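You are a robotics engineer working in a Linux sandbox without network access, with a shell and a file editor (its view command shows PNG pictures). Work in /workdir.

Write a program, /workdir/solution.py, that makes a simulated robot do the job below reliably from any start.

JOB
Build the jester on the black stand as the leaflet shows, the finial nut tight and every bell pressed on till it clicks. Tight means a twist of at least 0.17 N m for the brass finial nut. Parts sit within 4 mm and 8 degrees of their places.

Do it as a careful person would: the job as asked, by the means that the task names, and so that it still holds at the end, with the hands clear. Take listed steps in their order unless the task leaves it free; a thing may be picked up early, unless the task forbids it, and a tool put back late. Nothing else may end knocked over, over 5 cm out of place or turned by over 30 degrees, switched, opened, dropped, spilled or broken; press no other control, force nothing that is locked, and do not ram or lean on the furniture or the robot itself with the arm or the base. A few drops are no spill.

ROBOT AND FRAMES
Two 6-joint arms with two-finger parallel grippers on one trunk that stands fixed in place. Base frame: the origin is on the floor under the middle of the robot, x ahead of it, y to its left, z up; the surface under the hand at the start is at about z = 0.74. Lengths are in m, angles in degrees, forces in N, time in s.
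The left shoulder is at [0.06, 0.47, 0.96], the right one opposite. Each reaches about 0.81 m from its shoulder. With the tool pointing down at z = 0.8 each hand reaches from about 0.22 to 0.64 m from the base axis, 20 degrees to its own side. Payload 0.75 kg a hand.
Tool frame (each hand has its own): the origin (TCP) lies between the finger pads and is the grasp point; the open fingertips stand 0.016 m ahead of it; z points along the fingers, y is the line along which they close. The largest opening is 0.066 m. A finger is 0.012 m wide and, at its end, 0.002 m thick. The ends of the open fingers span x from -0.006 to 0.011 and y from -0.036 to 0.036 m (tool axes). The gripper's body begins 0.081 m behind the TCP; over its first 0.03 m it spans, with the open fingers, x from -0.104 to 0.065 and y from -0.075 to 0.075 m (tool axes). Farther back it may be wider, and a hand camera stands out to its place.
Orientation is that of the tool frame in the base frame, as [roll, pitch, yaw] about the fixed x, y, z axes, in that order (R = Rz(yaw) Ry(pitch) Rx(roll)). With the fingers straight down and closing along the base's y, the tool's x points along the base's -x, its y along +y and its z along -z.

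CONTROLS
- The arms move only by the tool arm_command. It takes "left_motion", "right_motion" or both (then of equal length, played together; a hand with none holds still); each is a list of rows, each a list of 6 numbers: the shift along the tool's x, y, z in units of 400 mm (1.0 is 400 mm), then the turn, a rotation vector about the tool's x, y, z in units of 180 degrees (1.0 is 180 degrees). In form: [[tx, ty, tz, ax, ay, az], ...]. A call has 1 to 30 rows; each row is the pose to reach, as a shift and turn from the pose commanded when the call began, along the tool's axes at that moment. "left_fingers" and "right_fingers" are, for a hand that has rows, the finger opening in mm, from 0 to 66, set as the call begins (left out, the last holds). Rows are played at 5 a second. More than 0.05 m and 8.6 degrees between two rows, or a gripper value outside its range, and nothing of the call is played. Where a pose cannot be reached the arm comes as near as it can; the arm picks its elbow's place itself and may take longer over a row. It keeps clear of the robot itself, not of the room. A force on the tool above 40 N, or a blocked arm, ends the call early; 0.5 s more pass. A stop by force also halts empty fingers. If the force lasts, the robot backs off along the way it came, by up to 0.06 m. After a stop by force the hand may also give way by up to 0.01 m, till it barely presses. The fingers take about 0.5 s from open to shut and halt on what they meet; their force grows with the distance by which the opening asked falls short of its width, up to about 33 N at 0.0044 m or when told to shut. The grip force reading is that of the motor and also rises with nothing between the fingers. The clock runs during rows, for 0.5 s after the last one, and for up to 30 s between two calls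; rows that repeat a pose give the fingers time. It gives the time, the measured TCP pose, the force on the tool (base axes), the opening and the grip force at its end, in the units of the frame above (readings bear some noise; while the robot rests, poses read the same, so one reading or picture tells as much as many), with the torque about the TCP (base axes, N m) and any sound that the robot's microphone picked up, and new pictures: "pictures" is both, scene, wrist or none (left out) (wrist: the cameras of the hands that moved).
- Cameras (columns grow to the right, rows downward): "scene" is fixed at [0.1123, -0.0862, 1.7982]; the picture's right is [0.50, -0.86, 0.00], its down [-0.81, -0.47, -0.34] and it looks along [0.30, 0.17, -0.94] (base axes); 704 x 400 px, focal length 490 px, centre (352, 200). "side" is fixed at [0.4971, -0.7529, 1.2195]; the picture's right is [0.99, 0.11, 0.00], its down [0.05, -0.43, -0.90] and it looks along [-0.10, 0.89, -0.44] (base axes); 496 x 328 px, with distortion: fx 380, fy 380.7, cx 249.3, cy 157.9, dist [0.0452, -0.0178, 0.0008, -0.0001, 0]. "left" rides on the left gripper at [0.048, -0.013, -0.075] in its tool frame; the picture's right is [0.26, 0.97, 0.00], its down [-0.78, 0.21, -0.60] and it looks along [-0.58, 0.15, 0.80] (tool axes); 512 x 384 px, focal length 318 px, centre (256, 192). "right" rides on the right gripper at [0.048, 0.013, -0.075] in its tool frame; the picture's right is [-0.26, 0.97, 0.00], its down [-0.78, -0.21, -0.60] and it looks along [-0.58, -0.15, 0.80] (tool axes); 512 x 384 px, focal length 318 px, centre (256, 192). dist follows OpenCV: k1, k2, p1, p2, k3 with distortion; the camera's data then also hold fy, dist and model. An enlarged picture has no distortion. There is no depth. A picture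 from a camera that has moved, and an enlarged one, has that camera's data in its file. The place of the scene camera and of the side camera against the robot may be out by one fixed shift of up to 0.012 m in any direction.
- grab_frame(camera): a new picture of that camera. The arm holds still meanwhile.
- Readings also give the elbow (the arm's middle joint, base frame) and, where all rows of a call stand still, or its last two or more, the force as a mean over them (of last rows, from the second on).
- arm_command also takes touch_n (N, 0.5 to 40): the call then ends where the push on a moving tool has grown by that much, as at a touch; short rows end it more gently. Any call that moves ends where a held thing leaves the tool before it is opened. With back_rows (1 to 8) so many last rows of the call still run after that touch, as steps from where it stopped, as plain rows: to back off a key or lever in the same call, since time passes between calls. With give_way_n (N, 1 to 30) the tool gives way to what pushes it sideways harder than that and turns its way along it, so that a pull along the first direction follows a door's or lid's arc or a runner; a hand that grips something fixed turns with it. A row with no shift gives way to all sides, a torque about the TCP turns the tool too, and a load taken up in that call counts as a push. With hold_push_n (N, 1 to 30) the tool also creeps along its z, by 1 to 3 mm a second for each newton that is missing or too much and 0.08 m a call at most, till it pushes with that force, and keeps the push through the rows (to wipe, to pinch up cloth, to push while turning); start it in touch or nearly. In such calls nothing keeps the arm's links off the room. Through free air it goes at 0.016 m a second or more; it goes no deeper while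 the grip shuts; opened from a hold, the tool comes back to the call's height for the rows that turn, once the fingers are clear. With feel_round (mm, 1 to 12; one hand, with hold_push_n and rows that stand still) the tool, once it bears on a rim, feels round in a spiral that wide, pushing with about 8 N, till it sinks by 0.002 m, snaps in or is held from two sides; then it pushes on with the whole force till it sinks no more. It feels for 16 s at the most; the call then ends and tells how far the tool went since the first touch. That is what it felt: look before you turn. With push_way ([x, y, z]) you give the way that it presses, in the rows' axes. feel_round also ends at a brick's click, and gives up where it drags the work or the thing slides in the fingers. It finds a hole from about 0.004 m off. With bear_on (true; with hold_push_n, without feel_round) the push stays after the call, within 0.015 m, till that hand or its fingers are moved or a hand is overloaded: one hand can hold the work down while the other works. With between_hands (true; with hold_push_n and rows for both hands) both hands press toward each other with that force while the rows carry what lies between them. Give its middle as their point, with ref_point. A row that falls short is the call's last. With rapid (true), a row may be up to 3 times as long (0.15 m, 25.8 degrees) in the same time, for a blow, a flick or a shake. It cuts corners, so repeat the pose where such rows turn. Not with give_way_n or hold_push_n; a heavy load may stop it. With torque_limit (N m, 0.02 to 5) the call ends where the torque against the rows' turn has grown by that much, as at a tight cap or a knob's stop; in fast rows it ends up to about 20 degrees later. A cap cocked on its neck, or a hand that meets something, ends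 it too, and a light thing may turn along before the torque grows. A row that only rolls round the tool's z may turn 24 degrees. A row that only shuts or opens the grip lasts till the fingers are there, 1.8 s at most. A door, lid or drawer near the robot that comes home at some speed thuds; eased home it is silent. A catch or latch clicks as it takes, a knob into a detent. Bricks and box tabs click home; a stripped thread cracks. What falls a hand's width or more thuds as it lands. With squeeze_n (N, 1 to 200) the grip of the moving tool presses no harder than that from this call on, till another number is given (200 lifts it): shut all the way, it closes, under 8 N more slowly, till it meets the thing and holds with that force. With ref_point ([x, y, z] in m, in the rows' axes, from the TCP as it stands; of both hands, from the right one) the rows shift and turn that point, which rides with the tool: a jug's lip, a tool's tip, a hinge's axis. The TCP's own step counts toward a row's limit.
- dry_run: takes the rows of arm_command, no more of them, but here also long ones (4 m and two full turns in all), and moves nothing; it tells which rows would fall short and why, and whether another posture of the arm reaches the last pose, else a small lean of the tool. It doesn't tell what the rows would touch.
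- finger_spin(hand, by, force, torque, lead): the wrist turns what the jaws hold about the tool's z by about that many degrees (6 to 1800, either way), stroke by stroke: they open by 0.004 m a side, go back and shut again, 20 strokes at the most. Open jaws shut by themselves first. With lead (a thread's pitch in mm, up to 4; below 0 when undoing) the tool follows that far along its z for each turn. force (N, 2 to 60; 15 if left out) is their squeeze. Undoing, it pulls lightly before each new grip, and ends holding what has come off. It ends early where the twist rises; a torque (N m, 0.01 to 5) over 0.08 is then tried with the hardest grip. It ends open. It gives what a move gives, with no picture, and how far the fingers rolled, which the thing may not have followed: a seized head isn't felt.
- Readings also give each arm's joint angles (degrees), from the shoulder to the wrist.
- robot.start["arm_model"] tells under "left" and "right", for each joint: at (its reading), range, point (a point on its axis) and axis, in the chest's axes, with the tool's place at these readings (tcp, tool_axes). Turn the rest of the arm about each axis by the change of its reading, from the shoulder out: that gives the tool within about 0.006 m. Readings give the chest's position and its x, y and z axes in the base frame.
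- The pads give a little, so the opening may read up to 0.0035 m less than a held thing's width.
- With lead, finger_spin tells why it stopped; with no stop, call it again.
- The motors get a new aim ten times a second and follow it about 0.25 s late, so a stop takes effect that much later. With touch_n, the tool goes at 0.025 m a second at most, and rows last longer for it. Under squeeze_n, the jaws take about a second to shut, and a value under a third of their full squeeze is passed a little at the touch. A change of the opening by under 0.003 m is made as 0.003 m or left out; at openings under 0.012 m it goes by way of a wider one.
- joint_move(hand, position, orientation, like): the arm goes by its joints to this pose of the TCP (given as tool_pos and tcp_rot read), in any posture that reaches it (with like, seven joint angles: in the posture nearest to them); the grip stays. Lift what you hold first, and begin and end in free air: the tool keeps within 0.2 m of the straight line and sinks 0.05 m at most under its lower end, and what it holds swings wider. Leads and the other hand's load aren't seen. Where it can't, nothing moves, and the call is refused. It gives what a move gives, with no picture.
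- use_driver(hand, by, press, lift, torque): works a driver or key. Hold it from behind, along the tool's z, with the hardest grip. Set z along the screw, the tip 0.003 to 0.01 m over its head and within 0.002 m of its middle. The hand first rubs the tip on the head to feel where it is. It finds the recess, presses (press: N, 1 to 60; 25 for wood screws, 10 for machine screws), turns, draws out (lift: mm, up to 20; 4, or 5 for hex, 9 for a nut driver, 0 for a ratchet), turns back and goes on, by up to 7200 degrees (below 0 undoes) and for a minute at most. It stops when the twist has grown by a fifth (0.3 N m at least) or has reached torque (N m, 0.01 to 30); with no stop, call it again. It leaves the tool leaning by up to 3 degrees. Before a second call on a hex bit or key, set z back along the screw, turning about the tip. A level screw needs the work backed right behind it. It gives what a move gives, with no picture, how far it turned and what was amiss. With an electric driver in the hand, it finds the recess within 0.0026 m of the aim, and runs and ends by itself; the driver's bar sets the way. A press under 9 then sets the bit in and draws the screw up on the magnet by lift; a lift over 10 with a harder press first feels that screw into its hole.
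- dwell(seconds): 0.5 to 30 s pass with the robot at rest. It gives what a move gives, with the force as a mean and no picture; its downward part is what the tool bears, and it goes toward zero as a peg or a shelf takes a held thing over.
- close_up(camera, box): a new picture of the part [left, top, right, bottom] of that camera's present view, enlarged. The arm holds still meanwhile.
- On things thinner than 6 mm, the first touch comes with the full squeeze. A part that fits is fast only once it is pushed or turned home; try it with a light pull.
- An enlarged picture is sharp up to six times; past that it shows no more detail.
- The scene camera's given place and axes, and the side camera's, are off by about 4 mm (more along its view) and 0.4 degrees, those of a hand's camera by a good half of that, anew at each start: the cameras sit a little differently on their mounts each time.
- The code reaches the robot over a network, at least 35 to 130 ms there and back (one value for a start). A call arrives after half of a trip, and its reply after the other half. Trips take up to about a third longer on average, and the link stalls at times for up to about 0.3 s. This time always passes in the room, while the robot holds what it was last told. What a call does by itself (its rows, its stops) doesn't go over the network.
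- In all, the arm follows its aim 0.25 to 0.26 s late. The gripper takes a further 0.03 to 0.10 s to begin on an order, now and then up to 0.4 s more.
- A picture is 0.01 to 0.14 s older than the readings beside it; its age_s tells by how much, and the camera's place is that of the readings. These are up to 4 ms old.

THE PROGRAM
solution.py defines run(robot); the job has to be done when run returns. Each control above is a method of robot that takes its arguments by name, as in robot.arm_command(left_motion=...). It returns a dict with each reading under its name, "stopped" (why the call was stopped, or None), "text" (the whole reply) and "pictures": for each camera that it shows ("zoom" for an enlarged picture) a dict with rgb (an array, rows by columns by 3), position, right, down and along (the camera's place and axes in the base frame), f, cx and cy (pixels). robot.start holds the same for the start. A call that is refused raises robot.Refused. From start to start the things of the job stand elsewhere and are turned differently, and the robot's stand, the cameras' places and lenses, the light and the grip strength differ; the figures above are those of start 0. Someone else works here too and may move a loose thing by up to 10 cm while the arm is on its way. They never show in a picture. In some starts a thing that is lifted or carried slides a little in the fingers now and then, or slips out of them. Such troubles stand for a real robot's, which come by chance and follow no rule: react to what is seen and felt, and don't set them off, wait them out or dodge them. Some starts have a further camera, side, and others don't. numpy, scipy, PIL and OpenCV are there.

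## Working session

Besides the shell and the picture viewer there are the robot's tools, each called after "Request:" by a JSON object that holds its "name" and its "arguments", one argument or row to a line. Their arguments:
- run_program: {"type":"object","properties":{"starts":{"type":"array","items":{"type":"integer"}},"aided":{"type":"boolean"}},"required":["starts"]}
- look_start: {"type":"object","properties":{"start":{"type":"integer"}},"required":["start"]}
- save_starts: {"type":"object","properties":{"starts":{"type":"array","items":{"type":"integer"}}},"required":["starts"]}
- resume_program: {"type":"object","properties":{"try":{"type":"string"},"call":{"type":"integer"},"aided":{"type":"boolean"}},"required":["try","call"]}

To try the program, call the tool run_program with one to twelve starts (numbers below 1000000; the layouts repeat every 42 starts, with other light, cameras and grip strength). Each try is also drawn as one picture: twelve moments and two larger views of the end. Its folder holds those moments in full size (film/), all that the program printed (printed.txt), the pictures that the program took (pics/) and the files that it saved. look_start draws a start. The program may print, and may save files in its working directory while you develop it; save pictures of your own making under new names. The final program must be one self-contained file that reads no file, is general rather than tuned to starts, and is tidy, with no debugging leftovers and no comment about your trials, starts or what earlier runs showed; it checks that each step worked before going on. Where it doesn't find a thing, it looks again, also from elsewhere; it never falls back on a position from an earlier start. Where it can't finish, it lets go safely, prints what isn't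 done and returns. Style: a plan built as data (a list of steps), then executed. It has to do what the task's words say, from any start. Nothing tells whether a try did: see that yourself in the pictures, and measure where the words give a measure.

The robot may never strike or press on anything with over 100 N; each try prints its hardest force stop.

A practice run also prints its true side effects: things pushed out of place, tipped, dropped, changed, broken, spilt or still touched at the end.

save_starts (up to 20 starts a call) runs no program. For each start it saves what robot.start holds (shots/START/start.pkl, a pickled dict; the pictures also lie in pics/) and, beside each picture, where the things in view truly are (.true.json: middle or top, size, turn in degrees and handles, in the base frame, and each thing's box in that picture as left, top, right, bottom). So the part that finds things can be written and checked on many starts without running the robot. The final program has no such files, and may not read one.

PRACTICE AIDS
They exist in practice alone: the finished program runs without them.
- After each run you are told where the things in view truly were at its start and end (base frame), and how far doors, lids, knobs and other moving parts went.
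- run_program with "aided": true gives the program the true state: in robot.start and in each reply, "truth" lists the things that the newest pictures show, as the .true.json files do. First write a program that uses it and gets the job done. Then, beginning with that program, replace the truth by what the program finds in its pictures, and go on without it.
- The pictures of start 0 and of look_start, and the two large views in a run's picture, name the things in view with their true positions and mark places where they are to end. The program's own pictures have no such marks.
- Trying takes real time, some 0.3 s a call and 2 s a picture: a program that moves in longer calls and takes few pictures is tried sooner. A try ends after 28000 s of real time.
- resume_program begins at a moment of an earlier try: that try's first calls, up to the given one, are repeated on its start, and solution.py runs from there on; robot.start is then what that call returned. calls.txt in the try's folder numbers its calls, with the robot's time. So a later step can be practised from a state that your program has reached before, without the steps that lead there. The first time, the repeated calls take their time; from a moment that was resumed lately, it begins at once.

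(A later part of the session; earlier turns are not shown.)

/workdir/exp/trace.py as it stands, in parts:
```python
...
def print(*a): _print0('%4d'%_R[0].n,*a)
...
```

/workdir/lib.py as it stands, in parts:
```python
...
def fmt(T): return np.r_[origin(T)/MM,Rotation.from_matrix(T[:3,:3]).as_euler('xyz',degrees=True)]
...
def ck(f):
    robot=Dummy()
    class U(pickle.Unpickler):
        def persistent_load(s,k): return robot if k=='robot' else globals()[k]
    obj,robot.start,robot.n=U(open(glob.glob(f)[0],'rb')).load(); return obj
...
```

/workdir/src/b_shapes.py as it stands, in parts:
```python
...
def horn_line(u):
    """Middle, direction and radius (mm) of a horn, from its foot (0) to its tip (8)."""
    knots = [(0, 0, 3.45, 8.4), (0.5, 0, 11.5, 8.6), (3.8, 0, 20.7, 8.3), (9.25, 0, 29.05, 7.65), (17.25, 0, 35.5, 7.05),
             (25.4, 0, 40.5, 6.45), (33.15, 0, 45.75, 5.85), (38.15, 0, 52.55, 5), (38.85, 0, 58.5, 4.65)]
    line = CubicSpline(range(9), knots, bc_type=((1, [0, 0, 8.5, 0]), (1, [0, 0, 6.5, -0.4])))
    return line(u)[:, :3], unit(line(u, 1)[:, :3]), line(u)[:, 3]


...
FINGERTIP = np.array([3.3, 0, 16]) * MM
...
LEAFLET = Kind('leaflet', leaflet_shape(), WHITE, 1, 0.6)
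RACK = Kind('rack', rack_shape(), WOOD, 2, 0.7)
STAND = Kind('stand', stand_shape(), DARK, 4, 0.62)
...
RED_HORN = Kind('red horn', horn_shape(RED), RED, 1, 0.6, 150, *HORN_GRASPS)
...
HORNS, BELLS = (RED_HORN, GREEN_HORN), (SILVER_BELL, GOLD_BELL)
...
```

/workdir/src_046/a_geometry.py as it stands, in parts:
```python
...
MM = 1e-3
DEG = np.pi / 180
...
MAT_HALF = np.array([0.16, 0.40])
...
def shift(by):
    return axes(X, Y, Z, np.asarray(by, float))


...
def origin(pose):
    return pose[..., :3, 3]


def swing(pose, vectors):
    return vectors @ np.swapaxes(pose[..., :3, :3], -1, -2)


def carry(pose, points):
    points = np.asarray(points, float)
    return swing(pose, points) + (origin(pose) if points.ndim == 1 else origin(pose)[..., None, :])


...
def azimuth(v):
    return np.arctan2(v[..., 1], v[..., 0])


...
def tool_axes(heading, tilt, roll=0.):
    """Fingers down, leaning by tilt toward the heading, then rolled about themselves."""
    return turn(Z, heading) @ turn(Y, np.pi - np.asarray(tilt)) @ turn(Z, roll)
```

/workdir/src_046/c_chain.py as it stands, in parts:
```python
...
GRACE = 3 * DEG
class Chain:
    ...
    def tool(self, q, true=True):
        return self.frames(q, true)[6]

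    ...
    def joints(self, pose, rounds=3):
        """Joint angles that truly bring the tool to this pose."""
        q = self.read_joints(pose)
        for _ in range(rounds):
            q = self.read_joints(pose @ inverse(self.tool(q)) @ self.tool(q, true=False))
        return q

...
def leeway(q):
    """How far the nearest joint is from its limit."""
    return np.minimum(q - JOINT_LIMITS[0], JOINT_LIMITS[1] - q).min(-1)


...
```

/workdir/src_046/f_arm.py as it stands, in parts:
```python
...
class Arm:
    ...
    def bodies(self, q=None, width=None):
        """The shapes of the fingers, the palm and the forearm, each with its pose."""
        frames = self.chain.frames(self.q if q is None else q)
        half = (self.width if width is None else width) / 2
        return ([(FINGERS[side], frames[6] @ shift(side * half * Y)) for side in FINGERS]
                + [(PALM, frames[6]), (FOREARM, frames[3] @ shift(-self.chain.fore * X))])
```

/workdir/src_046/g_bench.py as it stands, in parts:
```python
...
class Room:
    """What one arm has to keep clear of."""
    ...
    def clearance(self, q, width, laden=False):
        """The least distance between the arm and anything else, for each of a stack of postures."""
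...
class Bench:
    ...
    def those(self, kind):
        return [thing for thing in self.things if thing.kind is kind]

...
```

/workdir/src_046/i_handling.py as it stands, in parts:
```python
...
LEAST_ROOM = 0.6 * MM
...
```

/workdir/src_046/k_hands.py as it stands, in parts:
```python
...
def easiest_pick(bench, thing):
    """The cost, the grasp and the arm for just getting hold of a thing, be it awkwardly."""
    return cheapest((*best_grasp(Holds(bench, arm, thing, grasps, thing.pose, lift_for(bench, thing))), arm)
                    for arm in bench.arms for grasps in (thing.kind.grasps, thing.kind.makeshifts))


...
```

```bash
cd /workdir && cat > q44.py <<'EOF'
from lib import *
for f in sys.argv[1:]:
    o=ck(f); B=o if isinstance(o,Bench) else o[0]
    for t in B.things:
        if not t.host and t.kind in (RACK,LEAFLET,*HORNS,STAND): print(t.kind.name,fmt(t.pose),t.middle/MM)
    print('mat',fmt(B.mat),MAT_HALF)
    a=B.arms[1]; print(a.chain.shoulder,a.chain.upper,a.chain.fore,a.chain.hand)
    for t in B.things:
      if t.kind in HORNS and not t.host:
        B.setbacks=2; print(t.kind.name,'pick',easiest_pick(B,t)[0])
        room=Room(B,a,B.bodies(t),True)
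        for u in (1,3):
            p=carry(t.pose,horn_line([u])[0][0]*MM); w=swing(t.pose,horn_line([u])[1][0]); print(u,p/MM,'way',azimuth(w)/DEG,'bearing',azimuth(p-a.chain.shoulder)/DEG)
            print('    ',' '.join('%3d'%h for h in range(-30,101,10)))
            for lean in range(20,76,5):
                s=''
                for h in range(-30,101,10):
                    T=shift(p-2*MM*Z)@tool_axes(h*DEG,lean*DEG,np.array([0,np.pi]))@shift(-FINGERTIP)
                    q=a.chain.joints(T); ok=leeway(q)>-GRACE; c=room.clearance(q,.025)>LEAST_ROOM
                    s+='  '+''.join('.' if not o else 'O' if cc else 'x' for o,cc in zip(ok,c))
                print('%3d'%lean,s)
EOF
python3 q44.py runs/046_start128/ck_1474s.pkl; sed -n '/^def leeway/,$p' src/c_chain.py;  sed -n '/^def strain/,$p' src/c_chain.py; grep -n "^PALM\|^FINGERS\|^FOREARM\|^HAND\|^FINGERTIP" -A3 src/*.py
```

```text
rack [ 563.85 -179.6   749.      0.      0.     -1.02] [ 563.85 -179.6   761.01]
leaflet [735.61  92.67 740.     0.     0.     5.48] [812.76 100.07 870.  ]
stand [510.96  72.4  749.09   0.02   0.01  40.5 ] [510.98  72.39 827.09]
green horn [ 710.07 -209.76  747.34  -85.76   -3.41   81.32] [ 689.73 -188.66  750.13]
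red horn [ 707.05  -95.14  748.82   89.79    5.1  -179.2 ] [688.86 -72.04 747.31]
mat [503.32  71.23 749.     0.     0.    -1.  ] [0.16 0.4 ]
[ 0.06 -0.47  0.96] 0.30582233404380393 0.29998901646560333 0.19972183155579165
green horn pick 4.750399542817721
1 [ 698.8  -207.59  748.22] way 159.94187876850168 bearing 22.332534862457468
     -30 -20 -10   0  10  20  30  40  50  60  70  80  90 100
 20   ..  ..  ..  ..  ..  ..  ..  ..  ..  ..  ..  ..  ..  ..
 25   ..  ..  ..  ..  ..  ..  ..  ..  ..  ..  ..  ..  ..  ..
 30   ..  ..  ..  ..  .O  O.  O.  .O  ..  ..  ..  ..  ..  ..
 35   ..  ..  ..  OO  OO  OO  OO  OO  .O  ..  ..  ..  ..  ..
 40   ..  ..  OO  OO  OO  OO  OO  OO  OO  ..  ..  ..  ..  ..
 45   ..  ..  Ox  OO  Ox  Ox  OO  Ox  OO  ..  ..  ..  ..  ..
 50   ..  ..  Ox  Ox  Ox  ..  ..  Ox  xx  Ox  ..  ..  ..  ..
 55   ..  ..  Ox  Ox  Ox  ..  ..  Ox  Ox  Ox  ..  ..  ..  ..
 60   ..  ..  xx  xx  xx  .x  xx  xx  xx  x.  ..  ..  ..  ..
 65   ..  ..  xx  xx  xx  ..  xx  xx  xx  ..  ..  ..  ..  ..
 70   ..  ..  x.  xx  xx  ..  xx  xx  xx  ..  ..  ..  ..  ..
 75   ..  ..  ..  xx  xx  ..  xx  xx  x.  ..  ..  ..  ..  ..
3 [ 682.8  -196.39  750.03] way 128.51107665299153 bearing 23.7171570631799
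     -30 -20 -10   0  10  20  30  40  50  60  70  80  90 100
 20   ..  ..  ..  ..  ..  ..  ..  ..  ..  ..  ..  ..  ..  ..
 25   ..  ..  ..  ..  ..  .O  ..  ..  ..  ..  ..  ..  ..  ..
 30   ..  ..  ..  OO  OO  OO  O.  OO  .O  ..  ..  ..  ..  ..
 35   ..  ..  OO  OO  OO  OO  OO  OO  OO  .O  ..  ..  ..  ..
 40   ..  ..  OO  OO  OO  OO  OO  OO  OO  OO  ..  ..  ..  ..
 45   ..  ..  OO  OO  OO  O.  OO  OO  OO  OO  ..  ..  ..  ..
 50   ..  ..  Ox  Ox  Ox  ..  ..  Ox  xx  Ox  ..  ..  ..  ..
 55   ..  ..  Ox  xx  xx  ..  ..  xx  xx  xx  ..  ..  ..  ..
 60   ..  ..  xx  xx  xx  xx  xx  xx  xx  xx  ..  ..  ..  ..
 65   ..  ..  xx  xx  xx  .x  xx  xx  xx  xx  ..  ..  ..  ..
 70   ..  ..  xx  xx  xx  ..  xx  xx  xx  x.  ..  ..  ..  ..
 75   ..  ..  ..  xx  xx  ..  xx  xx  xx  ..  ..  ..  ..  ..
red horn pick inf
1 [706.39 -83.65 748.82] way 102.38088655876771 bearing 30.867297774643372
     -30 -20 -10   0  10  20  30  40  50  60  70  80  90 100
 20   ..  ..  ..  ..  ..  ..  ..  ..  ..  ..  ..  ..  ..  ..
 25   ..  ..  ..  ..  ..  ..  ..  ..  ..  ..  ..  ..  ..  ..
 30   ..  ..  ..  ..  ..  ..  ..  ..  ..  ..  ..  ..  ..  ..
 35   ..  ..  ..  ..  ..  ..  ..  ..  ..  ..  ..  ..  ..  ..
 40   ..  ..  ..  ..  ..  ..  ..  ..  ..  ..  ..  ..  ..  ..
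 45   ..  ..  ..  ..  ..  ..  ..  ..  ..  ..  ..  ..  ..  ..
 50   ..  ..  ..  ..  ..  ..  ..  ..  ..  ..  ..  ..  ..  ..
 55   ..  ..  ..  ..  ..  ..  ..  ..  ..  ..  ..  ..  ..  ..
 60   ..  ..  ..  ..  ..  ..  ..  ..  ..  ..  ..  ..  ..  ..
 65   ..  ..  ..  ..  ..  ..  ..  ..  ..  ..  ..  ..  ..  ..
 70   ..  ..  ..  ..  ..  ..  ..  ..  ..  ..  ..  ..  ..  ..
 75   ..  ..  ..  ..  ..  ..  ..  ..  ..  ..  ..  ..  ..  ..
3 [697.42 -66.22 748.1 ] way 133.61178008740578 bearing 32.35256117625959
     -30 -20 -10   0  10  20  30  40  50  60  70  80  90 100
 20   ..  ..  ..  ..  ..  ..  ..  ..  ..  ..  ..  ..  ..  ..
 25   ..  ..  ..  ..  ..  ..  ..  ..  ..  ..  ..  ..  ..  ..
 30   ..  ..  ..  ..  ..  ..  ..  ..  ..  ..  ..  ..  ..  ..
 35   ..  ..  ..  ..  ..  ..  ..  ..  ..  ..  ..  ..  ..  ..
 40   ..  ..  ..  ..  ..  ..  ..  ..  ..  ..  ..  ..  ..  ..
 45   ..  ..  ..  ..  ..  ..  ..  ..  ..  ..  ..  ..  ..  ..
 50   ..  ..  ..  ..  ..  ..  ..  ..  ..  ..  ..  ..  ..  ..
 55   ..  ..  ..  ..  ..  ..  ..  ..  ..  ..  ..  ..  ..  ..
 60   ..  ..  ..  ..  ..  ..  ..  ..  ..  ..  ..  ..  ..  ..
 65   ..  ..  ..  ..  ..  ..  ..  ..  ..  ..  ..  ..  ..  ..
 70   ..  ..  ..  ..  ..  ..  ..  ..  ..  ..  ..  ..  ..  ..
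 75   ..  ..  ..  ..  ..  ..  ..  ..  ..  ..  ..  ..  ..  ..
def leeway(q):
    """How far the nearest joint is from its limit."""
    return np.minimum(q - JOINT_LIMITS[0], JOINT_LIMITS[1] - q).min(-1)


def strain(q, grace=0.):
    """How awkward a posture is; infinite where it lies beyond the limits by more than the grace."""
    cost = (42 * DEG / q[..., 2]) ** 5 + (q[..., 3] / 1.6) ** 2 + (q[..., 5] / 2.8) ** 2 + np.exp(-leeway(q) / (12 * DEG))
    return np.where(leeway(q) > -grace, cost, np.inf)
def strain(q, grace=0.):
    """How awkward a posture is; infinite where it lies beyond the limits by more than the grace."""
    cost = (42 * DEG / q[..., 2]) ** 5 + (q[..., 3] / 1.6) ** 2 + (q[..., 5] / 2.8) ** 2 + np.exp(-leeway(q) / (12 * DEG))
    return np.where(leeway(q) > -grace, cost, np.inf)
src/b_shapes.py:204:FINGERS = {side: finger_shape([side]) for side in (1, -1)}
src/b_shapes.py-205-OPEN = finger_shape((1, -1), 66.4)
src/b_shapes.py:206:FINGERTIP = np.array([3.3, 0, 16]) * MM
src/b_shapes.py:207:PALM = Shape(bar([(-101, -19, 27, -76, 76), (-74, -19, 27, -76, 76)]),
src/b_shapes.py-208-             bar([(-94, 27, 66, -26, 26), (-72, 42, 62, -26, 26)]),
src/b_shapes.py-209-             bar([(-136, -39, 14, -18, 18), (-86, -39, 14, -18, 18)]),
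src/b_shapes.py-210-             bar([(-140, -80, -39, -22, 22), (-120, -108, -39, -22, 22), (-96, -98, -90, -22, 22)]),
--
src/b_shapes.py:212:HAND = np.r_[finger_shape((1, -1), 16).skin, finger_shape((1, -1), 30).skin, PALM.skin]
src/b_shapes.py:213:FOREARM = Shape(bar([(-30, -20, 290, -35, 35), (30, -20, 290, -35, 35)]), grain=25 * MM)
src/b_shapes.py-214-
src/b_shapes.py-215-
src/b_shapes.py-216-# ---------------------------------------------------------------- kinds of things and how they are held
```

```bash
cd /workdir && sed -n '/^class Chain/,/^def leeway/p' src/c_chain.py; cat > q45.py <<'EOF'
from lib import *
o=ck(sys.argv[1]); B=o if isinstance(o,Bench) else o[0]
a=B.arms[1]; print(np.array(a.chain.ranges)/DEG)
t=[t for t in B.those(RED_HORN) if not t.host][0]
for u in (1,3,5,7,8):
  p=carry(t.pose,horn_line([u])[0][0]*MM); print(u,p/MM,norm(p-a.chain.shoulder))
  for lean in range(40,76,5):
    T=shift(p-2*MM*Z)@tool_axes(32*DEG,lean*DEG,np.array([0,np.pi]))@shift(-FINGERTIP)
    q=a.chain.joints(T); print(lean,q[0]/DEG,q[1]/DEG,norm(origin(a.chain.tool(q)-T),axis=1)/MM)
EOF
python3 q45.py runs/046_start128/ck_1474s.pkl
```

```text
class Chain:
    """An arm's geometry: as its motors read it, and as it truly is once calibrated."""

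    def __init__(self, model, chest, mount):
        points = np.array(model['point'])
        self.shoulder = points[1] + chest
        self.upper, self.fore = norm(points[3] - points[1]), norm(points[5] - points[3])
        self.hand = norm(model['tcp'] - points[5])
        self.ranges = (np.delete(model['range'], 2, 0) + [0.4, -0.4]).T * DEG
        rise = points[3] - points[1]
        self.crook = np.arctan2(dot(np.cross(Z, rise), model['axis'][1]), rise[2]) - model['at'][1] * DEG
        self.links = np.array([shift(self.shoulder), np.eye(4),
                               shift(carry(turn(Y, self.crook), self.upper * Z)) @ turn(Y, -np.pi / 2),
                               shift(self.fore * X), np.eye(4), np.eye(4)])
        self.last_link = shift(self.hand * X) @ TOOL_AXES
        self.mount = self.true_mount = mount
        self.assume(np.zeros((7, 6)))
        doubt = np.tile([1 * MM] * 3 + [0.15 * DEG] * 3, (7, 1))
        doubt[:6, 3:] += JOINT_AXES * np.array([[1], [1], [1], [3], [3], [4]]) * DEG
        doubt[0] = [15 * MM, 15 * MM, 5 * MM, 0.5 * DEG, 0.5 * DEG, 1.5 * DEG]
        doubt[6] = [2.5 * MM] * 3 + [0.25 * DEG] * 3
        self.doubt = doubt.ravel()
        self.covariance = np.diag(self.doubt ** 2)

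    def assume(self, errors):
        """Takes these shifts and turns of the six links and of the camera for the true ones."""
        flaws = frame(errors[:, 3:], errors[:, :3])
        self.errors, self.true_links, self.lens = errors, self.links @ flaws[:6], self.true_mount @ flaws[6]

    def fix_camera(self, mount):
        self.true_mount = mount
        self.doubt[-6:] = [0.4 * MM] * 3 + [0.1 * DEG] * 3
        self.assume(np.r_[self.errors[:6], np.zeros((1, 6))])

    def frames(self, q, true=True):
        """The frame before each joint, then the tool's."""
        out, pose = [], np.eye(4)
        turns = frame(q[..., None] * JOINT_AXES)
        for k, link in enumerate(self.true_links if true else self.links):
            out.append(pose @ link)
            pose = out[k] @ turns[..., k, :, :]
        return out + [pose @ self.last_link]

    def tool(self, q, true=True):
        return self.frames(q, true)[6]

    def jacobian(self, q, point=(0, 0, 0)):
        """Shift and turn, for each joint, of a point that rides with the tool."""
        frames = self.frames(q)
        ways = np.array([swing(f, axis) for f, axis in zip(frames, JOINT_AXES)])
        arms = carry(frames[6], point) - origin(np.array(frames[:6]))
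        return np.vstack([np.cross(ways, arms).T, ways.T])

    def read_joints(self, pose):
        """Joint angles at which the motors read this tool pose; elbow up and wrist bent down."""
        wrist = origin(pose) - self.hand * pose[..., :3, 2] - self.shoulder
        far = norm(wrist, axis=-1)
        bend = np.arccos(np.clip((far ** 2 - self.upper ** 2 - self.fore ** 2) / (2 * self.upper * self.fore), -1, 1))
        lean = np.arccos(wrist[..., 2] / far) - np.arctan2(self.fore * np.sin(bend),
                                                           self.upper + self.fore * np.cos(bend))
        waist = azimuth(wrist)
        r = turn(Y, np.pi / 2 - lean - bend) @ turn(Z, -waist) @ pose @ TOOL_AXES.T
        return np.stack([waist, lean - self.crook, bend + self.crook, np.arctan2(r[..., 1, 0], -r[..., 2, 0]),
                         np.arccos(np.clip(r[..., 0, 0], -1, 1)), np.arctan2(r[..., 0, 1], r[..., 0, 2])], -1)

    def joints(self, pose, rounds=3):
        """Joint angles that truly bring the tool to this pose."""
        q = self.read_joints(pose)
        for _ in range(rounds):
            q = self.read_joints(pose @ inverse(self.tool(q)) @ self.tool(q, true=False))
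        return q

    def predict(self, q):
        """The camera's true pose, and how it depends on the errors."""
        frames = self.frames(q)
        camera = frames[6] @ self.lens
        blocks = []
        for f in frames[:6] + [camera]:
            ways = np.broadcast_to(swing(f, np.eye(3)), camera[..., :3, :3].shape)
            blocks.append(np.block([[ways, 0 * ways], [np.cross(ways, origin(camera - f)[..., None, :]), ways]]))
        return camera, np.concatenate(blocks, -2).swapaxes(-1, -2)

    def calibrate(self, sightings):
        """Fits the errors to (joint angles, camera pose seen, its covariance); returns each one's misfit."""
        q, seen, covariances = map(np.array, zip(*sightings))
        weights = np.linalg.inv(covariances + READING_NOISE)
        for wariness in (0, 0, 0.05, 0.05):
            cameras, slopes = self.predict(q)
            offs = gap(cameras, seen)
            misfits = np.einsum('ni,nij,nj->n', offs, weights, offs)
            weighted = slopes.swapaxes(1, 2) @ weights / (1 + wariness * misfits)[:, None, None]
            self.covariance = np.linalg.inv(np.diag(self.doubt ** -2.) + (weighted @ slopes).sum(0))
            pull = np.einsum('nij,nj->i', weighted, offs) - self.errors.ravel() / self.doubt ** 2
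            self.assume(self.errors + (self.covariance @ pull).reshape(7, 6))
        return misfits


READING_NOISE = spread(0.25 * MM, 0.05)


def leeway(q):
[[-174.6 -103.6    2.4 -174.6 -104.6 -174.6]
 [ 174.6   69.6  177.6  174.6  125.6  174.6]]
1 [706.39 -83.65 748.82] 0.7821007807216036
40 [31.13 82.94 11.23  1.66 45.72  2.12] [  31.13   83.36   11.23    1.67   45.3  -177.9 ] [19.19 14.47]
45 [31.11 84.2  11.23  1.98 39.47  1.85] [  31.11   84.68   11.23    2.     38.99 -178.18] [6.17 1.99]
50 [31.08 78.24 26.13  2.95 25.54  0.83] [  31.07   76.54   30.63    3.27   22.74 -179.52] [0. 0.]
55 [31.05 74.66 36.51  5.43 13.77 -1.67] [ 31.04  74.04  38.91   6.2   12.   177.54] [0. 0.]
60 [ 31.02  73.39  42.48  17.88   4.23 -14.12] [ 31.    73.25  44.    25.85   2.94 157.88] [0. 0.]
65 [  31.03   73.33   46.31  163.98    4.7  -160.21] [ 31.02  73.52  47.21 166.94   5.75  16.82] [0. 0.]
70 [  31.02   74.14   48.38  173.85   12.47 -170.07] [ 31.01  74.6   48.78 174.23  13.32   9.53] [0. 0.]
75 [  31.     75.68   49.07  176.02   19.67 -172.23] [ 31.    76.37  49.01 176.14  20.29   7.65] [0. 0.]
3 [697.42 -66.22 748.1 ] 0.7837365946932036
40 [32.92 82.99 11.23  0.05 45.66  4.61] [  32.93   83.42   11.23    0.04   45.23 -175.38] [20.71 15.99]
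45 [32.95 84.25 11.23 -0.06 39.4   4.71] [  32.95   84.73   11.23   -0.07   38.92 -175.27] [7.7  3.52]
50 [32.96 79.48 23.74 -0.33 26.67  4.99] [  32.96   77.48   28.84   -0.43   23.57 -174.9 ] [0. 0.]
55 [32.96 75.38 35.15 -1.04 14.36  5.71] [  32.97   74.71   37.66   -1.26   12.52 -174.07] [0. 0.]
60 [32.97 73.98 41.36 -4.36  4.57  9.03] [  32.98   73.81   42.92   -6.43    3.18 -168.9 ] [0. 0.]
65 [  33.02   73.85   45.31 -173.53    4.06  178.2 ] [  33.02   74.04   46.24 -174.78    5.16   -0.54] [0. 0.]
70 [  33.02   74.64   47.44 -177.4    11.96 -177.93] [  33.02   75.09   47.85 -177.54   12.82    2.21] [0. 0.]
75 [  33.03   76.17   48.14 -178.16   19.18 -177.18] [  33.03   76.86   48.07 -178.2    19.81    2.86] [0. 0.]
5 [681.17 -55.   746.71] 0.7769016722277016
40 [34.61 83.17 11.23 -1.47 45.51  6.97] [  34.64   83.6    11.23   -1.51   45.08 -172.98] [13.4  8.7]
45 [34.68 84.45 11.23 -1.99 39.24  7.43] [  34.69   78.76   23.72   -2.45   32.46 -172.01] [0.45 0.  ]
50 [34.72 75.21 32.8  -4.08 21.96  9.62] [  34.73   74.11   36.11   -4.6    19.76 -169.83] [0. 0.]
55 [34.76 72.77 40.91 -8.86 11.37 14.42] [  34.78   72.33   42.96  -10.42    9.78 -163.99] [0. 0.]
60 [ 34.83  71.91  46.08 -43.96   2.73  49.53] [  34.86   71.86   47.44  -69.78    2.02 -104.61] [0. 0.]
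65 [  34.88   72.07   49.5  -161.5     6.76  167.06] [  34.89   72.32   50.31 -163.8     7.77  -10.61] [0. 0.]
70 [  34.91   73.02   51.36 -170.66   14.4   176.19] [  34.92   73.5    51.71 -171.1    15.23   -3.34] [0. 0.]
75 [  34.93   74.62   51.94 -173.31   21.54  178.82] [  34.94   75.33   51.86 -173.46   22.16   -1.02] [0. 0.]
7 [668.3  -43.12 745.62] 0.7734419989390167
40 [36.21 83.3  11.23 -2.91 45.45  9.2 ] [  36.24   83.74   11.23   -2.97   45.02 -170.72] [9.73 5.05]
45 [36.3  78.89 22.75 -4.44 33.4  10.77] [  36.33   76.36   28.84   -5.     29.85 -168.58] [0. 0.]
50 [36.38 73.72 36.11 -8.1  20.32 14.51] [  36.41   72.82   39.02   -9.06   18.34 -164.48] [0. 0.]
55 [ 36.46  71.71  43.37 -17.64  10.37  24.06] [  36.49   71.36   45.26  -20.76    8.93 -152.75] [0. 0.]
60 [ 36.57  71.05  48.19 -76.27   3.48  82.71] [ 36.6   71.05  49.47 -96.81   3.44 -76.69] [0. 0.]
65 [  36.64   71.33   51.37 -153.48    8.37  159.91] [  36.66   71.6    52.13 -156.13    9.31  -17.4 ] [0. 0.]
70 [  36.69   72.34   53.12 -165.18   15.76  171.57] [  36.71   72.85   53.44 -165.81   16.56   -7.76] [0. 0.]
75 [  36.74   73.99   53.64 -169.14   22.8   175.47] [  36.75   74.71   53.54 -169.37   23.41   -4.27] [0. 0.]
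8 [667.52 -37.18 745.58] 0.7761347080781202
40 [36.69 83.28 11.23 -3.35 45.5   9.88] [  36.73   83.72   11.23   -3.41   45.07 -170.03] [12.58  7.9 ]
45 [36.8  82.83 14.74 -4.56 37.5  11.02] [  36.83   78.27   24.94   -5.36   31.89 -168.01] [0.01 0.  ]
50 [36.89 74.98 33.5  -8.64 21.73 15.26] [  36.93   73.93   36.7    -9.65   19.61 -163.65] [0. 0.]
55 [ 36.99  72.66  41.38 -18.05  11.51  24.71] [  37.02   72.25   43.38  -21.     10.02 -152.27] [0. 0.]
60 [ 37.1   71.85  46.45 -65.45   4.22  72.13] [ 37.13  71.82  47.79 -82.76   3.9  -90.5 ] [0. 0.]
65 [  37.18   72.05   49.78 -147.51    7.83  154.17] [  37.2    72.31   50.58 -150.98    8.75  -22.31] [0. 0.]
70 [  37.24   73.02   51.61 -162.5    15.08  169.11] [  37.26   73.51   51.94 -163.29   15.88  -10.05] [0. 0.]
75 [  37.29   74.65   52.16 -167.37   22.08  173.93] [  37.3    75.36   52.06 -167.65   22.69   -5.77] [0. 0.]
```

```bash
cd /workdir && ls -d runs/*_start2 runs/*_start44 runs/*_start86 | tr '\n' ' '; for r in $(ls -d runs/04*_start2 runs/04*_start44 runs/04*_start86 2>/dev/null); do echo == $r; grep "Setback\|END\|take .* horn\|inspect .* horn\|Done: stand" $r/log.txt | cut -c1-130 | tail -32; done; python3 q44.py runs/046_start128/ck_1233.pkl | grep -v '^ *[0-9]* *\(\.\. *\)*$'
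```

```text
runs/017_start2 runs/018_start2 runs/033_start2 runs/036_start2 runs/038_start44 runs/039_start2 runs/039_start44 runs/040_start86 == runs/040_start86
1159   take left green horn cost 0.5 w 13/22 lean 38 tilt 38 [22.2 0.4 37.6]
1225    inspect red horn 0.61 [653.1 -117.6 756.5] moved 0.7 tilt 90 #196
1225   take right red horn cost 3.6 w 17/25 lean 30 tilt 25 [-2.0 -3.2 8.6]
1256    inspect red horn 0.67 [393.7 -79.3 756.4] moved 1.9 tilt 90 #199
1266   take right red horn cost 0.6 w 17/27 lean 2 tilt 2 [2.1 1.0 16.5]
1285   take left red horn cost 0.5 w 13/22 lean 74 tilt 71 [21.9 -0.2 37.9]
1365    inspect red horn 0.65 [669.4 -72.1 747.6] moved 7.4 tilt 90 #216
1365   take right red horn cost 5.4 w 8/19 lean 39 tilt 1 [1.5 4.1 -13.7]
1378 Setback: the fingers missed the red horn
1394    inspect red horn 0.01 [669.4 -72.1 747.6] moved 0.0 tilt 90 #219
1394 Setback: the red horn is not where it was
1450    inspect red horn 0.64 [712.5 -99.7 747.2] moved 4.9 tilt 90 #220
1450 Setback: neither hand can get hold of the red horn
1464    inspect red horn 0.59 [712.7 -99.3 747.1] moved 0.5 tilt 90 #221
1464 Setback: neither hand can get hold of the red horn
1476    inspect red horn 0.62 [712.7 -99.3 746.9] moved 0.2 tilt 90 #222
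1476 Setback: neither hand can get hold of the red horn
1489    inspect red horn 0.63 [712.7 -99.6 747.1] moved 0.4 tilt 90 #223
1489 Setback: neither hand can get hold of the red horn
1501    inspect red horn 0.63 [713.0 -99.7 747.3] moved 0.4 tilt 90 #224
1501 Setback: neither hand can get hold of the red horn
1513    inspect red horn 0.60 [712.8 -99.6 747.2] moved 0.2 tilt 90 #225
1513 Setback: neither hand can get hold of the red horn
1525    inspect red horn 0.65 [712.9 -99.8 747.2] moved 0.2 tilt 90 #226
1525 Setback: neither hand can get hold of the red horn
1537    inspect red horn 0.65 [713.0 -99.8 747.2] moved 0.1 tilt 90 #227
1537 Setback: neither hand can get hold of the red horn
1549    inspect red horn 0.67 [712.8 -99.8 747.1] moved 0.2 tilt 90 #228
1549 Setback: neither hand can get hold of the red horn
1562    inspect red horn 0.66 [712.9 -99.8 746.8] moved 0.3 tilt 90 #229
1562 Setback: neither hand can get hold of the red horn
1569 END real 3131 cpu 199
rack [ 564.23 -179.73  749.      0.      0.     -0.81] [ 564.23 -179.73  761.01]
leaflet [735.61  92.67 740.     0.     0.     5.48] [812.76 100.07 870.  ]
stand [510.84  72.43 749.09   0.02   0.01  40.5 ] [510.86  72.42 827.09]
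red horn [ 657.62 -144.01  757.66  -89.3     6.03   40.9 ] [ 655.83 -114.67  756.06]
green horn [ 710.07 -209.76  747.34  -85.76   -3.41   81.32] [ 689.73 -188.66  750.13]
red horn [688.62 -79.48 727.47 -33.22  16.92  89.17] [676.16 -56.46 740.94]
mat [503.32  71.23 749.     0.     0.    -1.  ] [0.16 0.4 ]
[ 0.06 -0.47  0.96] 0.30582233404380393 0.29998901646560333 0.19972183155579165
red horn pick 8.991394214593582
1 [ 650.48 -134.98  757.75] way 119.27991389958315 bearing 29.56922746263836
     -30 -20 -10   0  10  20  30  40  50  60  70  80  90 100
 25   ..  ..  ..  ..  ..  .O  ..  .O  ..  ..  ..  ..  ..  ..
 30   ..  ..  ..  .O  OO  OO  O.  OO  OO  .O  ..  ..  ..  ..
 35   ..  ..  ..  OO  OO  Ox  O.  Ox  OO  Ox  ..  ..  ..  ..
 40   ..  ..  Ox  Ox  OO  Ox  x.  Ox  OO  OO  OO  ..  ..  ..
 45   ..  ..  xO  Ox  OO  OO  O.  xO  OO  Ox  OO  ..  ..  ..
 50   ..  ..  xx  Ox  OO  ..  ..  xO  Ox  Ox  Ox  ..  ..  ..
 55   ..  ..  Ox  Ox  Ox  Ox  ..  xx  xx  xx  xx  ..  ..  ..
 60   ..  ..  Ox  xx  xx  Ox  ..  xx  xx  xx  xx  ..  ..  ..
 65   ..  ..  xx  xx  xx  xx  ..  xx  xx  xx  xx  ..  ..  ..
 70   ..  ..  x.  xx  xx  xx  ..  xx  xx  xx  ..  ..  ..  ..
 75   ..  ..  ..  xx  xx  xx  ..  xx  xx  xx  ..  ..  ..  ..
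3 [ 645.58 -116.    757.05] way 88.0983057969762 bearing 31.153698196935856
     -30 -20 -10   0  10  20  30  40  50  60  70  80  90 100
 30   ..  ..  ..  ..  OO  OO  O.  OO  Ox  ..  ..  ..  ..  ..
 35   ..  ..  ..  OO  OO  Ox  O.  OO  Ox  OO  ..  ..  ..  ..
 40   ..  ..  ..  xx  Ox  OO  O.  xx  Ox  Ox  .O  ..  ..  ..
 45   ..  ..  .O  Ox  OO  Ox  OO  Ox  OO  Ox  Ox  ..  ..  ..
 50   ..  ..  xO  OO  xx  xx  ..  ..  xx  Ox  Ox  ..  ..  ..
 55   ..  ..  xx  Ox  xx  xx  ..  ..  xx  Ox  Ox  ..  ..  ..
 60   ..  ..  xx  Ox  xx  xx  ..  Ox  Ox  xx  xx  ..  ..  ..
 65   ..  ..  ..  xx  xx  xx  ..  xx  xx  xx  xx  ..  ..  ..
 70   ..  ..  ..  xx  xx  xx  ..  xx  xx  xx  ..  ..  ..  ..
 75   ..  ..  ..  xx  xx  xx  ..  xx  xx  xx  ..  ..  ..  ..
green horn pick 4.245342200014459
1 [ 698.8  -207.59  748.22] way 159.94187876850168 bearing 22.332534862457468
     -30 -20 -10   0  10  20  30  40  50  60  70  80  90 100
 30   ..  ..  ..  ..  .O  O.  ..  ..  ..  ..  ..  ..  ..  ..
 35   ..  ..  ..  OO  OO  OO  OO  OO  .O  ..  ..  ..  ..  ..
 40   ..  ..  .O  OO  OO  OO  OO  OO  OO  ..  ..  ..  ..  ..
 45   ..  ..  OO  OO  OO  Ox  OO  OO  OO  ..  ..  ..  ..  ..
 50   ..  ..  Ox  xx  Ox  ..  ..  Ox  Ox  .x  ..  ..  ..  ..
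 55   ..  ..  Ox  Ox  Ox  ..  ..  Ox  Ox  Ox  ..  ..  ..  ..
 60   ..  ..  xx  xx  xx  .x  xx  xx  xx  ..  ..  ..  ..  ..
 65   ..  ..  xx  xx  xx  ..  xx  xx  xx  ..  ..  ..  ..  ..
 70   ..  ..  x.  xx  xx  ..  xx  xx  xx  ..  ..  ..  ..  ..
 75   ..  ..  ..  xx  xx  ..  xx  xx  x.  ..  ..  ..  ..  ..
3 [ 682.8  -196.39  750.03] way 128.51107665299153 bearing 23.7171570631799
     -30 -20 -10   0  10  20  30  40  50  60  70  80  90 100
 25   ..  ..  ..  ..  ..  .O  ..  ..  ..  ..  ..  ..  ..  ..
 30   ..  ..  ..  OO  OO  OO  O.  OO  .O  ..  ..  ..  ..  ..
 35   ..  ..  OO  OO  OO  OO  OO  OO  OO  ..  ..  ..  ..  ..
 40   ..  ..  OO  OO  OO  OO  OO  OO  OO  OO  ..  ..  ..  ..
 45   ..  ..  OO  OO  OO  Ox  OO  OO  OO  OO  ..  ..  ..  ..
 50   ..  ..  Ox  Ox  Ox  ..  ..  Ox  Ox  Ox  ..  ..  ..  ..
 55   ..  ..  Ox  xx  xx  ..  ..  xx  xx  xx  ..  ..  ..  ..
 60   ..  ..  xx  xx  xx  xx  xx  xx  xx  xx  ..  ..  ..  ..
 65   ..  ..  xx  xx  xx  .x  xx  xx  xx  xx  ..  ..  ..  ..
 70   ..  ..  xx  xx  xx  ..  xx  xx  xx  x.  ..  ..  ..  ..
 75   ..  ..  ..  xx  xx  ..  xx  xx  xx  ..  ..  ..  ..  ..
red horn pick inf
1 [682.37 -76.11 736.53] way 140.39719837494627 bearing 32.329142833429806
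     -30 -20 -10   0  10  20  30  40  50  60  70  80  90 100
3 [672.94 -63.33 748.03] way 114.9738025168182 bearing 33.563328319337764
     -30 -20 -10   0  10  20  30  40  50  60  70  80  90 100
 65   ..  ..  ..  ..  ..  ..  .x  x.  ..  ..  ..  ..  ..  ..
```

```bash
cd /workdir && ls runs/040_start86 | grep 'ck_1[1-4]' | tr '\n' ' '; cat q29.py | head -40; python3 q29.py 'runs/04[56]*' | tail -60
```

```text
ck_1117.pkl ck_1117.pkl.t ck_1215.pkl ck_1215.pkl.t ck_1347.pkl ck_1347.pkl.t ck_1378s.pkl ck_1394s.pkl ck_1450s.pkl ck_1464s.pkl ck_1476s.pkl ck_1489s.pkl from lib import *
import re,collections
line=np.r_[horn_line(np.linspace(0,8,200))[0],np.outer(np.linspace(-20,0,41),Z)]
rows=[]
for d in sorted(sum((glob.glob(a) for a in sys.argv[1:]),[])):
    try: L=open(d+'/log.txt').read().split('\n')
    except: continue
    for i,l in enumerate(L):
        m=re.search(r'take (left|right) (.* horn) cost ([\d.]+) w (\d+)/(\d+) lean (\d+) tilt (\d+) \[(.*)\]',l)
        if not m: continue
        if 'grip' in L[i-1] : continue
        p=np.array([float(x) for x in m[8].split()]); off=norm(line-p,axis=1).min()
        out='?'
        for k in L[i+1:i+60]:
            if 'Setback' in k: out=k.split('Setback: ')[1][:70]; break
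            if 'inspect' in k or 'bearings' in k or ' take ' in k: out='ok'; break
        rows.append(('relay' in L[i-1],p[2]<0,round(off,1),d[5:],l[:5],m[3],m[4],m[5],m[6],m[7],out))
c=collections.Counter()
for r in sorted(rows):
    c[(r[0],r[1],r[2]>2.6,r[-1]=='ok')]+=1
    if r[-1]!='ok' or r[1] or r[2]>2.6: print(*r)
for k in sorted(c): print(k,c[k])
False False 0.1 046_start134 1441  0.9 17 27 19 1 the right arm was stopped: stopped in row 8 (right hand): the held thi
False False 0.6 045_start26 1110  0.8 17 27 15 11 the right arm was stopped: stopped in row 6 (right hand): the held thi
False False 0.6 045_start31 1239  1.3 14 23 35 29 the fingers do not get round the green horn
True False 1.9 046_start132 1481  1.1 14 19 34 4 the red horn does not come to lie handily
True False 2.0 045_start24 1146  1.1 17 22 43 13 the green horn has moved
True False 2.0 045_start24 1165  1.1 17 22 43 14 the green horn has moved
True False 2.0 045_start24 1183  1.1 17 22 44 14 the green horn has moved
True False 2.0 045_start25 1434  2.1 17 25 40 1 the green horn is not made out in the fingers
True False 3.8 046_start128 1243  3.6 17 25 30 25 ok
True False 4.0 045_start22 1528  2.8 13 17 39 31 the left arm was stopped: stopped in row 5 (left hand): the held thing
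True False 4.1 046_start136 1290  3.5 12 17 32 22 the right arm was stopped: stopped in row 5 (right hand): the held thi
True False 4.2 045_start28 1360  5.6 10 20 46 10 ok
True False 4.3 045_start22 1595  5.9 14 31 46 13 ok
True True 1.0 046_start129 1556  1.5 8 14 35 35 ok
True True 1.4 045_start21 1014  1.9 8 14 27 25 ok
True True 1.4 046_start127   69  1.6 8 14 26 7 ok
True True 1.4 046_start134 1287  1.6 8 14 39 38 ok
True True 1.4 046_start27 1248  1.6 8 14 34 33 ok
True True 1.7 045_start23 1048  2.3 8 15 20 1 ok
True True 1.7 046_start133 1117  1.9 8 15 20 2 ok
True True 1.8 045_start26 1369  2.0 8 14 18 17 ok
True True 1.8 046_start134 1245  2.3 8 14 31 8 the right arm was stopped: stopped in row 7 (right hand): the held thi
True True 2.0 046_start129 1425  1.8 8 14 33 12 ok
True True 2.1 045_start22 1741  3.0 8 16 38 13 the fingers missed the red horn
True True 3.5 045_start22 1825  4.5 8 14 41 11 ok
True True 4.0 046_start128 1438  15.1 8 19 55 21 the fingers missed the red horn
True True 4.1 045_start22 1495  4.4 8 16 42 42 the fingers missed the green horn
True True 4.2 045_start22 1215  5.6 8 19 39 20 the fingers missed the red horn
True True 4.2 045_start28 1295  5.6 8 19 39 20 the fingers missed the red horn
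True True 4.2 045_start28 1327  5.6 8 19 39 20 the fingers missed the red horn
True True 4.4 046_start128 1410  14.5 8 19 48 30 the fingers do not get round the red horn
(False, np.False_, np.False_, False) 3
(False, np.False_, np.False_, True) 91
(True, np.False_, np.False_, False) 5
(True, np.False_, np.False_, True) 24
(True, np.False_, np.True_, False) 2
(True, np.False_, np.True_, True) 3
(True, np.True_, np.False_, False) 2
(True, np.True_, np.False_, True) 9
(True, np.True_, np.True_, False) 6
(True, np.True_, np.True_, True) 1
```

```bash
cd /workdir && sed -n '/^def follow_rack/,$p' src/j_survey.py; python3 xs.py 040_start86 3 1 196 197 216 217 218 219
```

```text
def follow_rack(bench, rack, pictures):
    seen = bench.refit(rack, free([4 * MM, 4 * MM, 0], [0, 0, 2.5]), pictures)
    if seen.share > 0.4 * RACK.clarity and seen.length > 0.06:
        rack.pose = seen.pose


def inspect(bench, thing):
    """Finds out from close by just how a loose thing lies; forgets it if it is not there."""
    kind, arm, supposed = thing.kind, bench.nearest_arm(thing.middle), thing.pose
    for _ in range(3):
        whole, pictures = bench.views(arm, thing)
        for rack in bench.those(RACK):
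            if (abs(carry(inverse(rack.pose), thing.middle)) < [0.11, 0.17, 0.1]).all():
                follow_rack(bench, rack, whole)
        before, others = thing.middle, bench.bodies(thing)
        seen = best_fit(kind, [thing.pose], 4 * MM, 8, pictures, others)
        for _ in range(2):
            poses = look_alikes(kind, seen.pose, seen.share < 0.5 * kind.clarity)
            seen = best_fit(kind, poses, 2.5 * MM, 12, pictures, others)
            if kind not in HORNS and seen.share > 0.75 * kind.clarity:
                break
        if seen.share < 0.25 * kind.clarity or kind in BELLS and bench.is_taken(carry(seen.pose, kind.shape.middle), thing):
            break
        thing.pose = seen.pose
        if seen.share > 0.62 * kind.clarity and norm(thing.middle - before) < 6 * MM:
            return
    thing.pose = supposed
    bench.forget(thing)
    raise Setback('the %s is not where it was' % kind.name)
```

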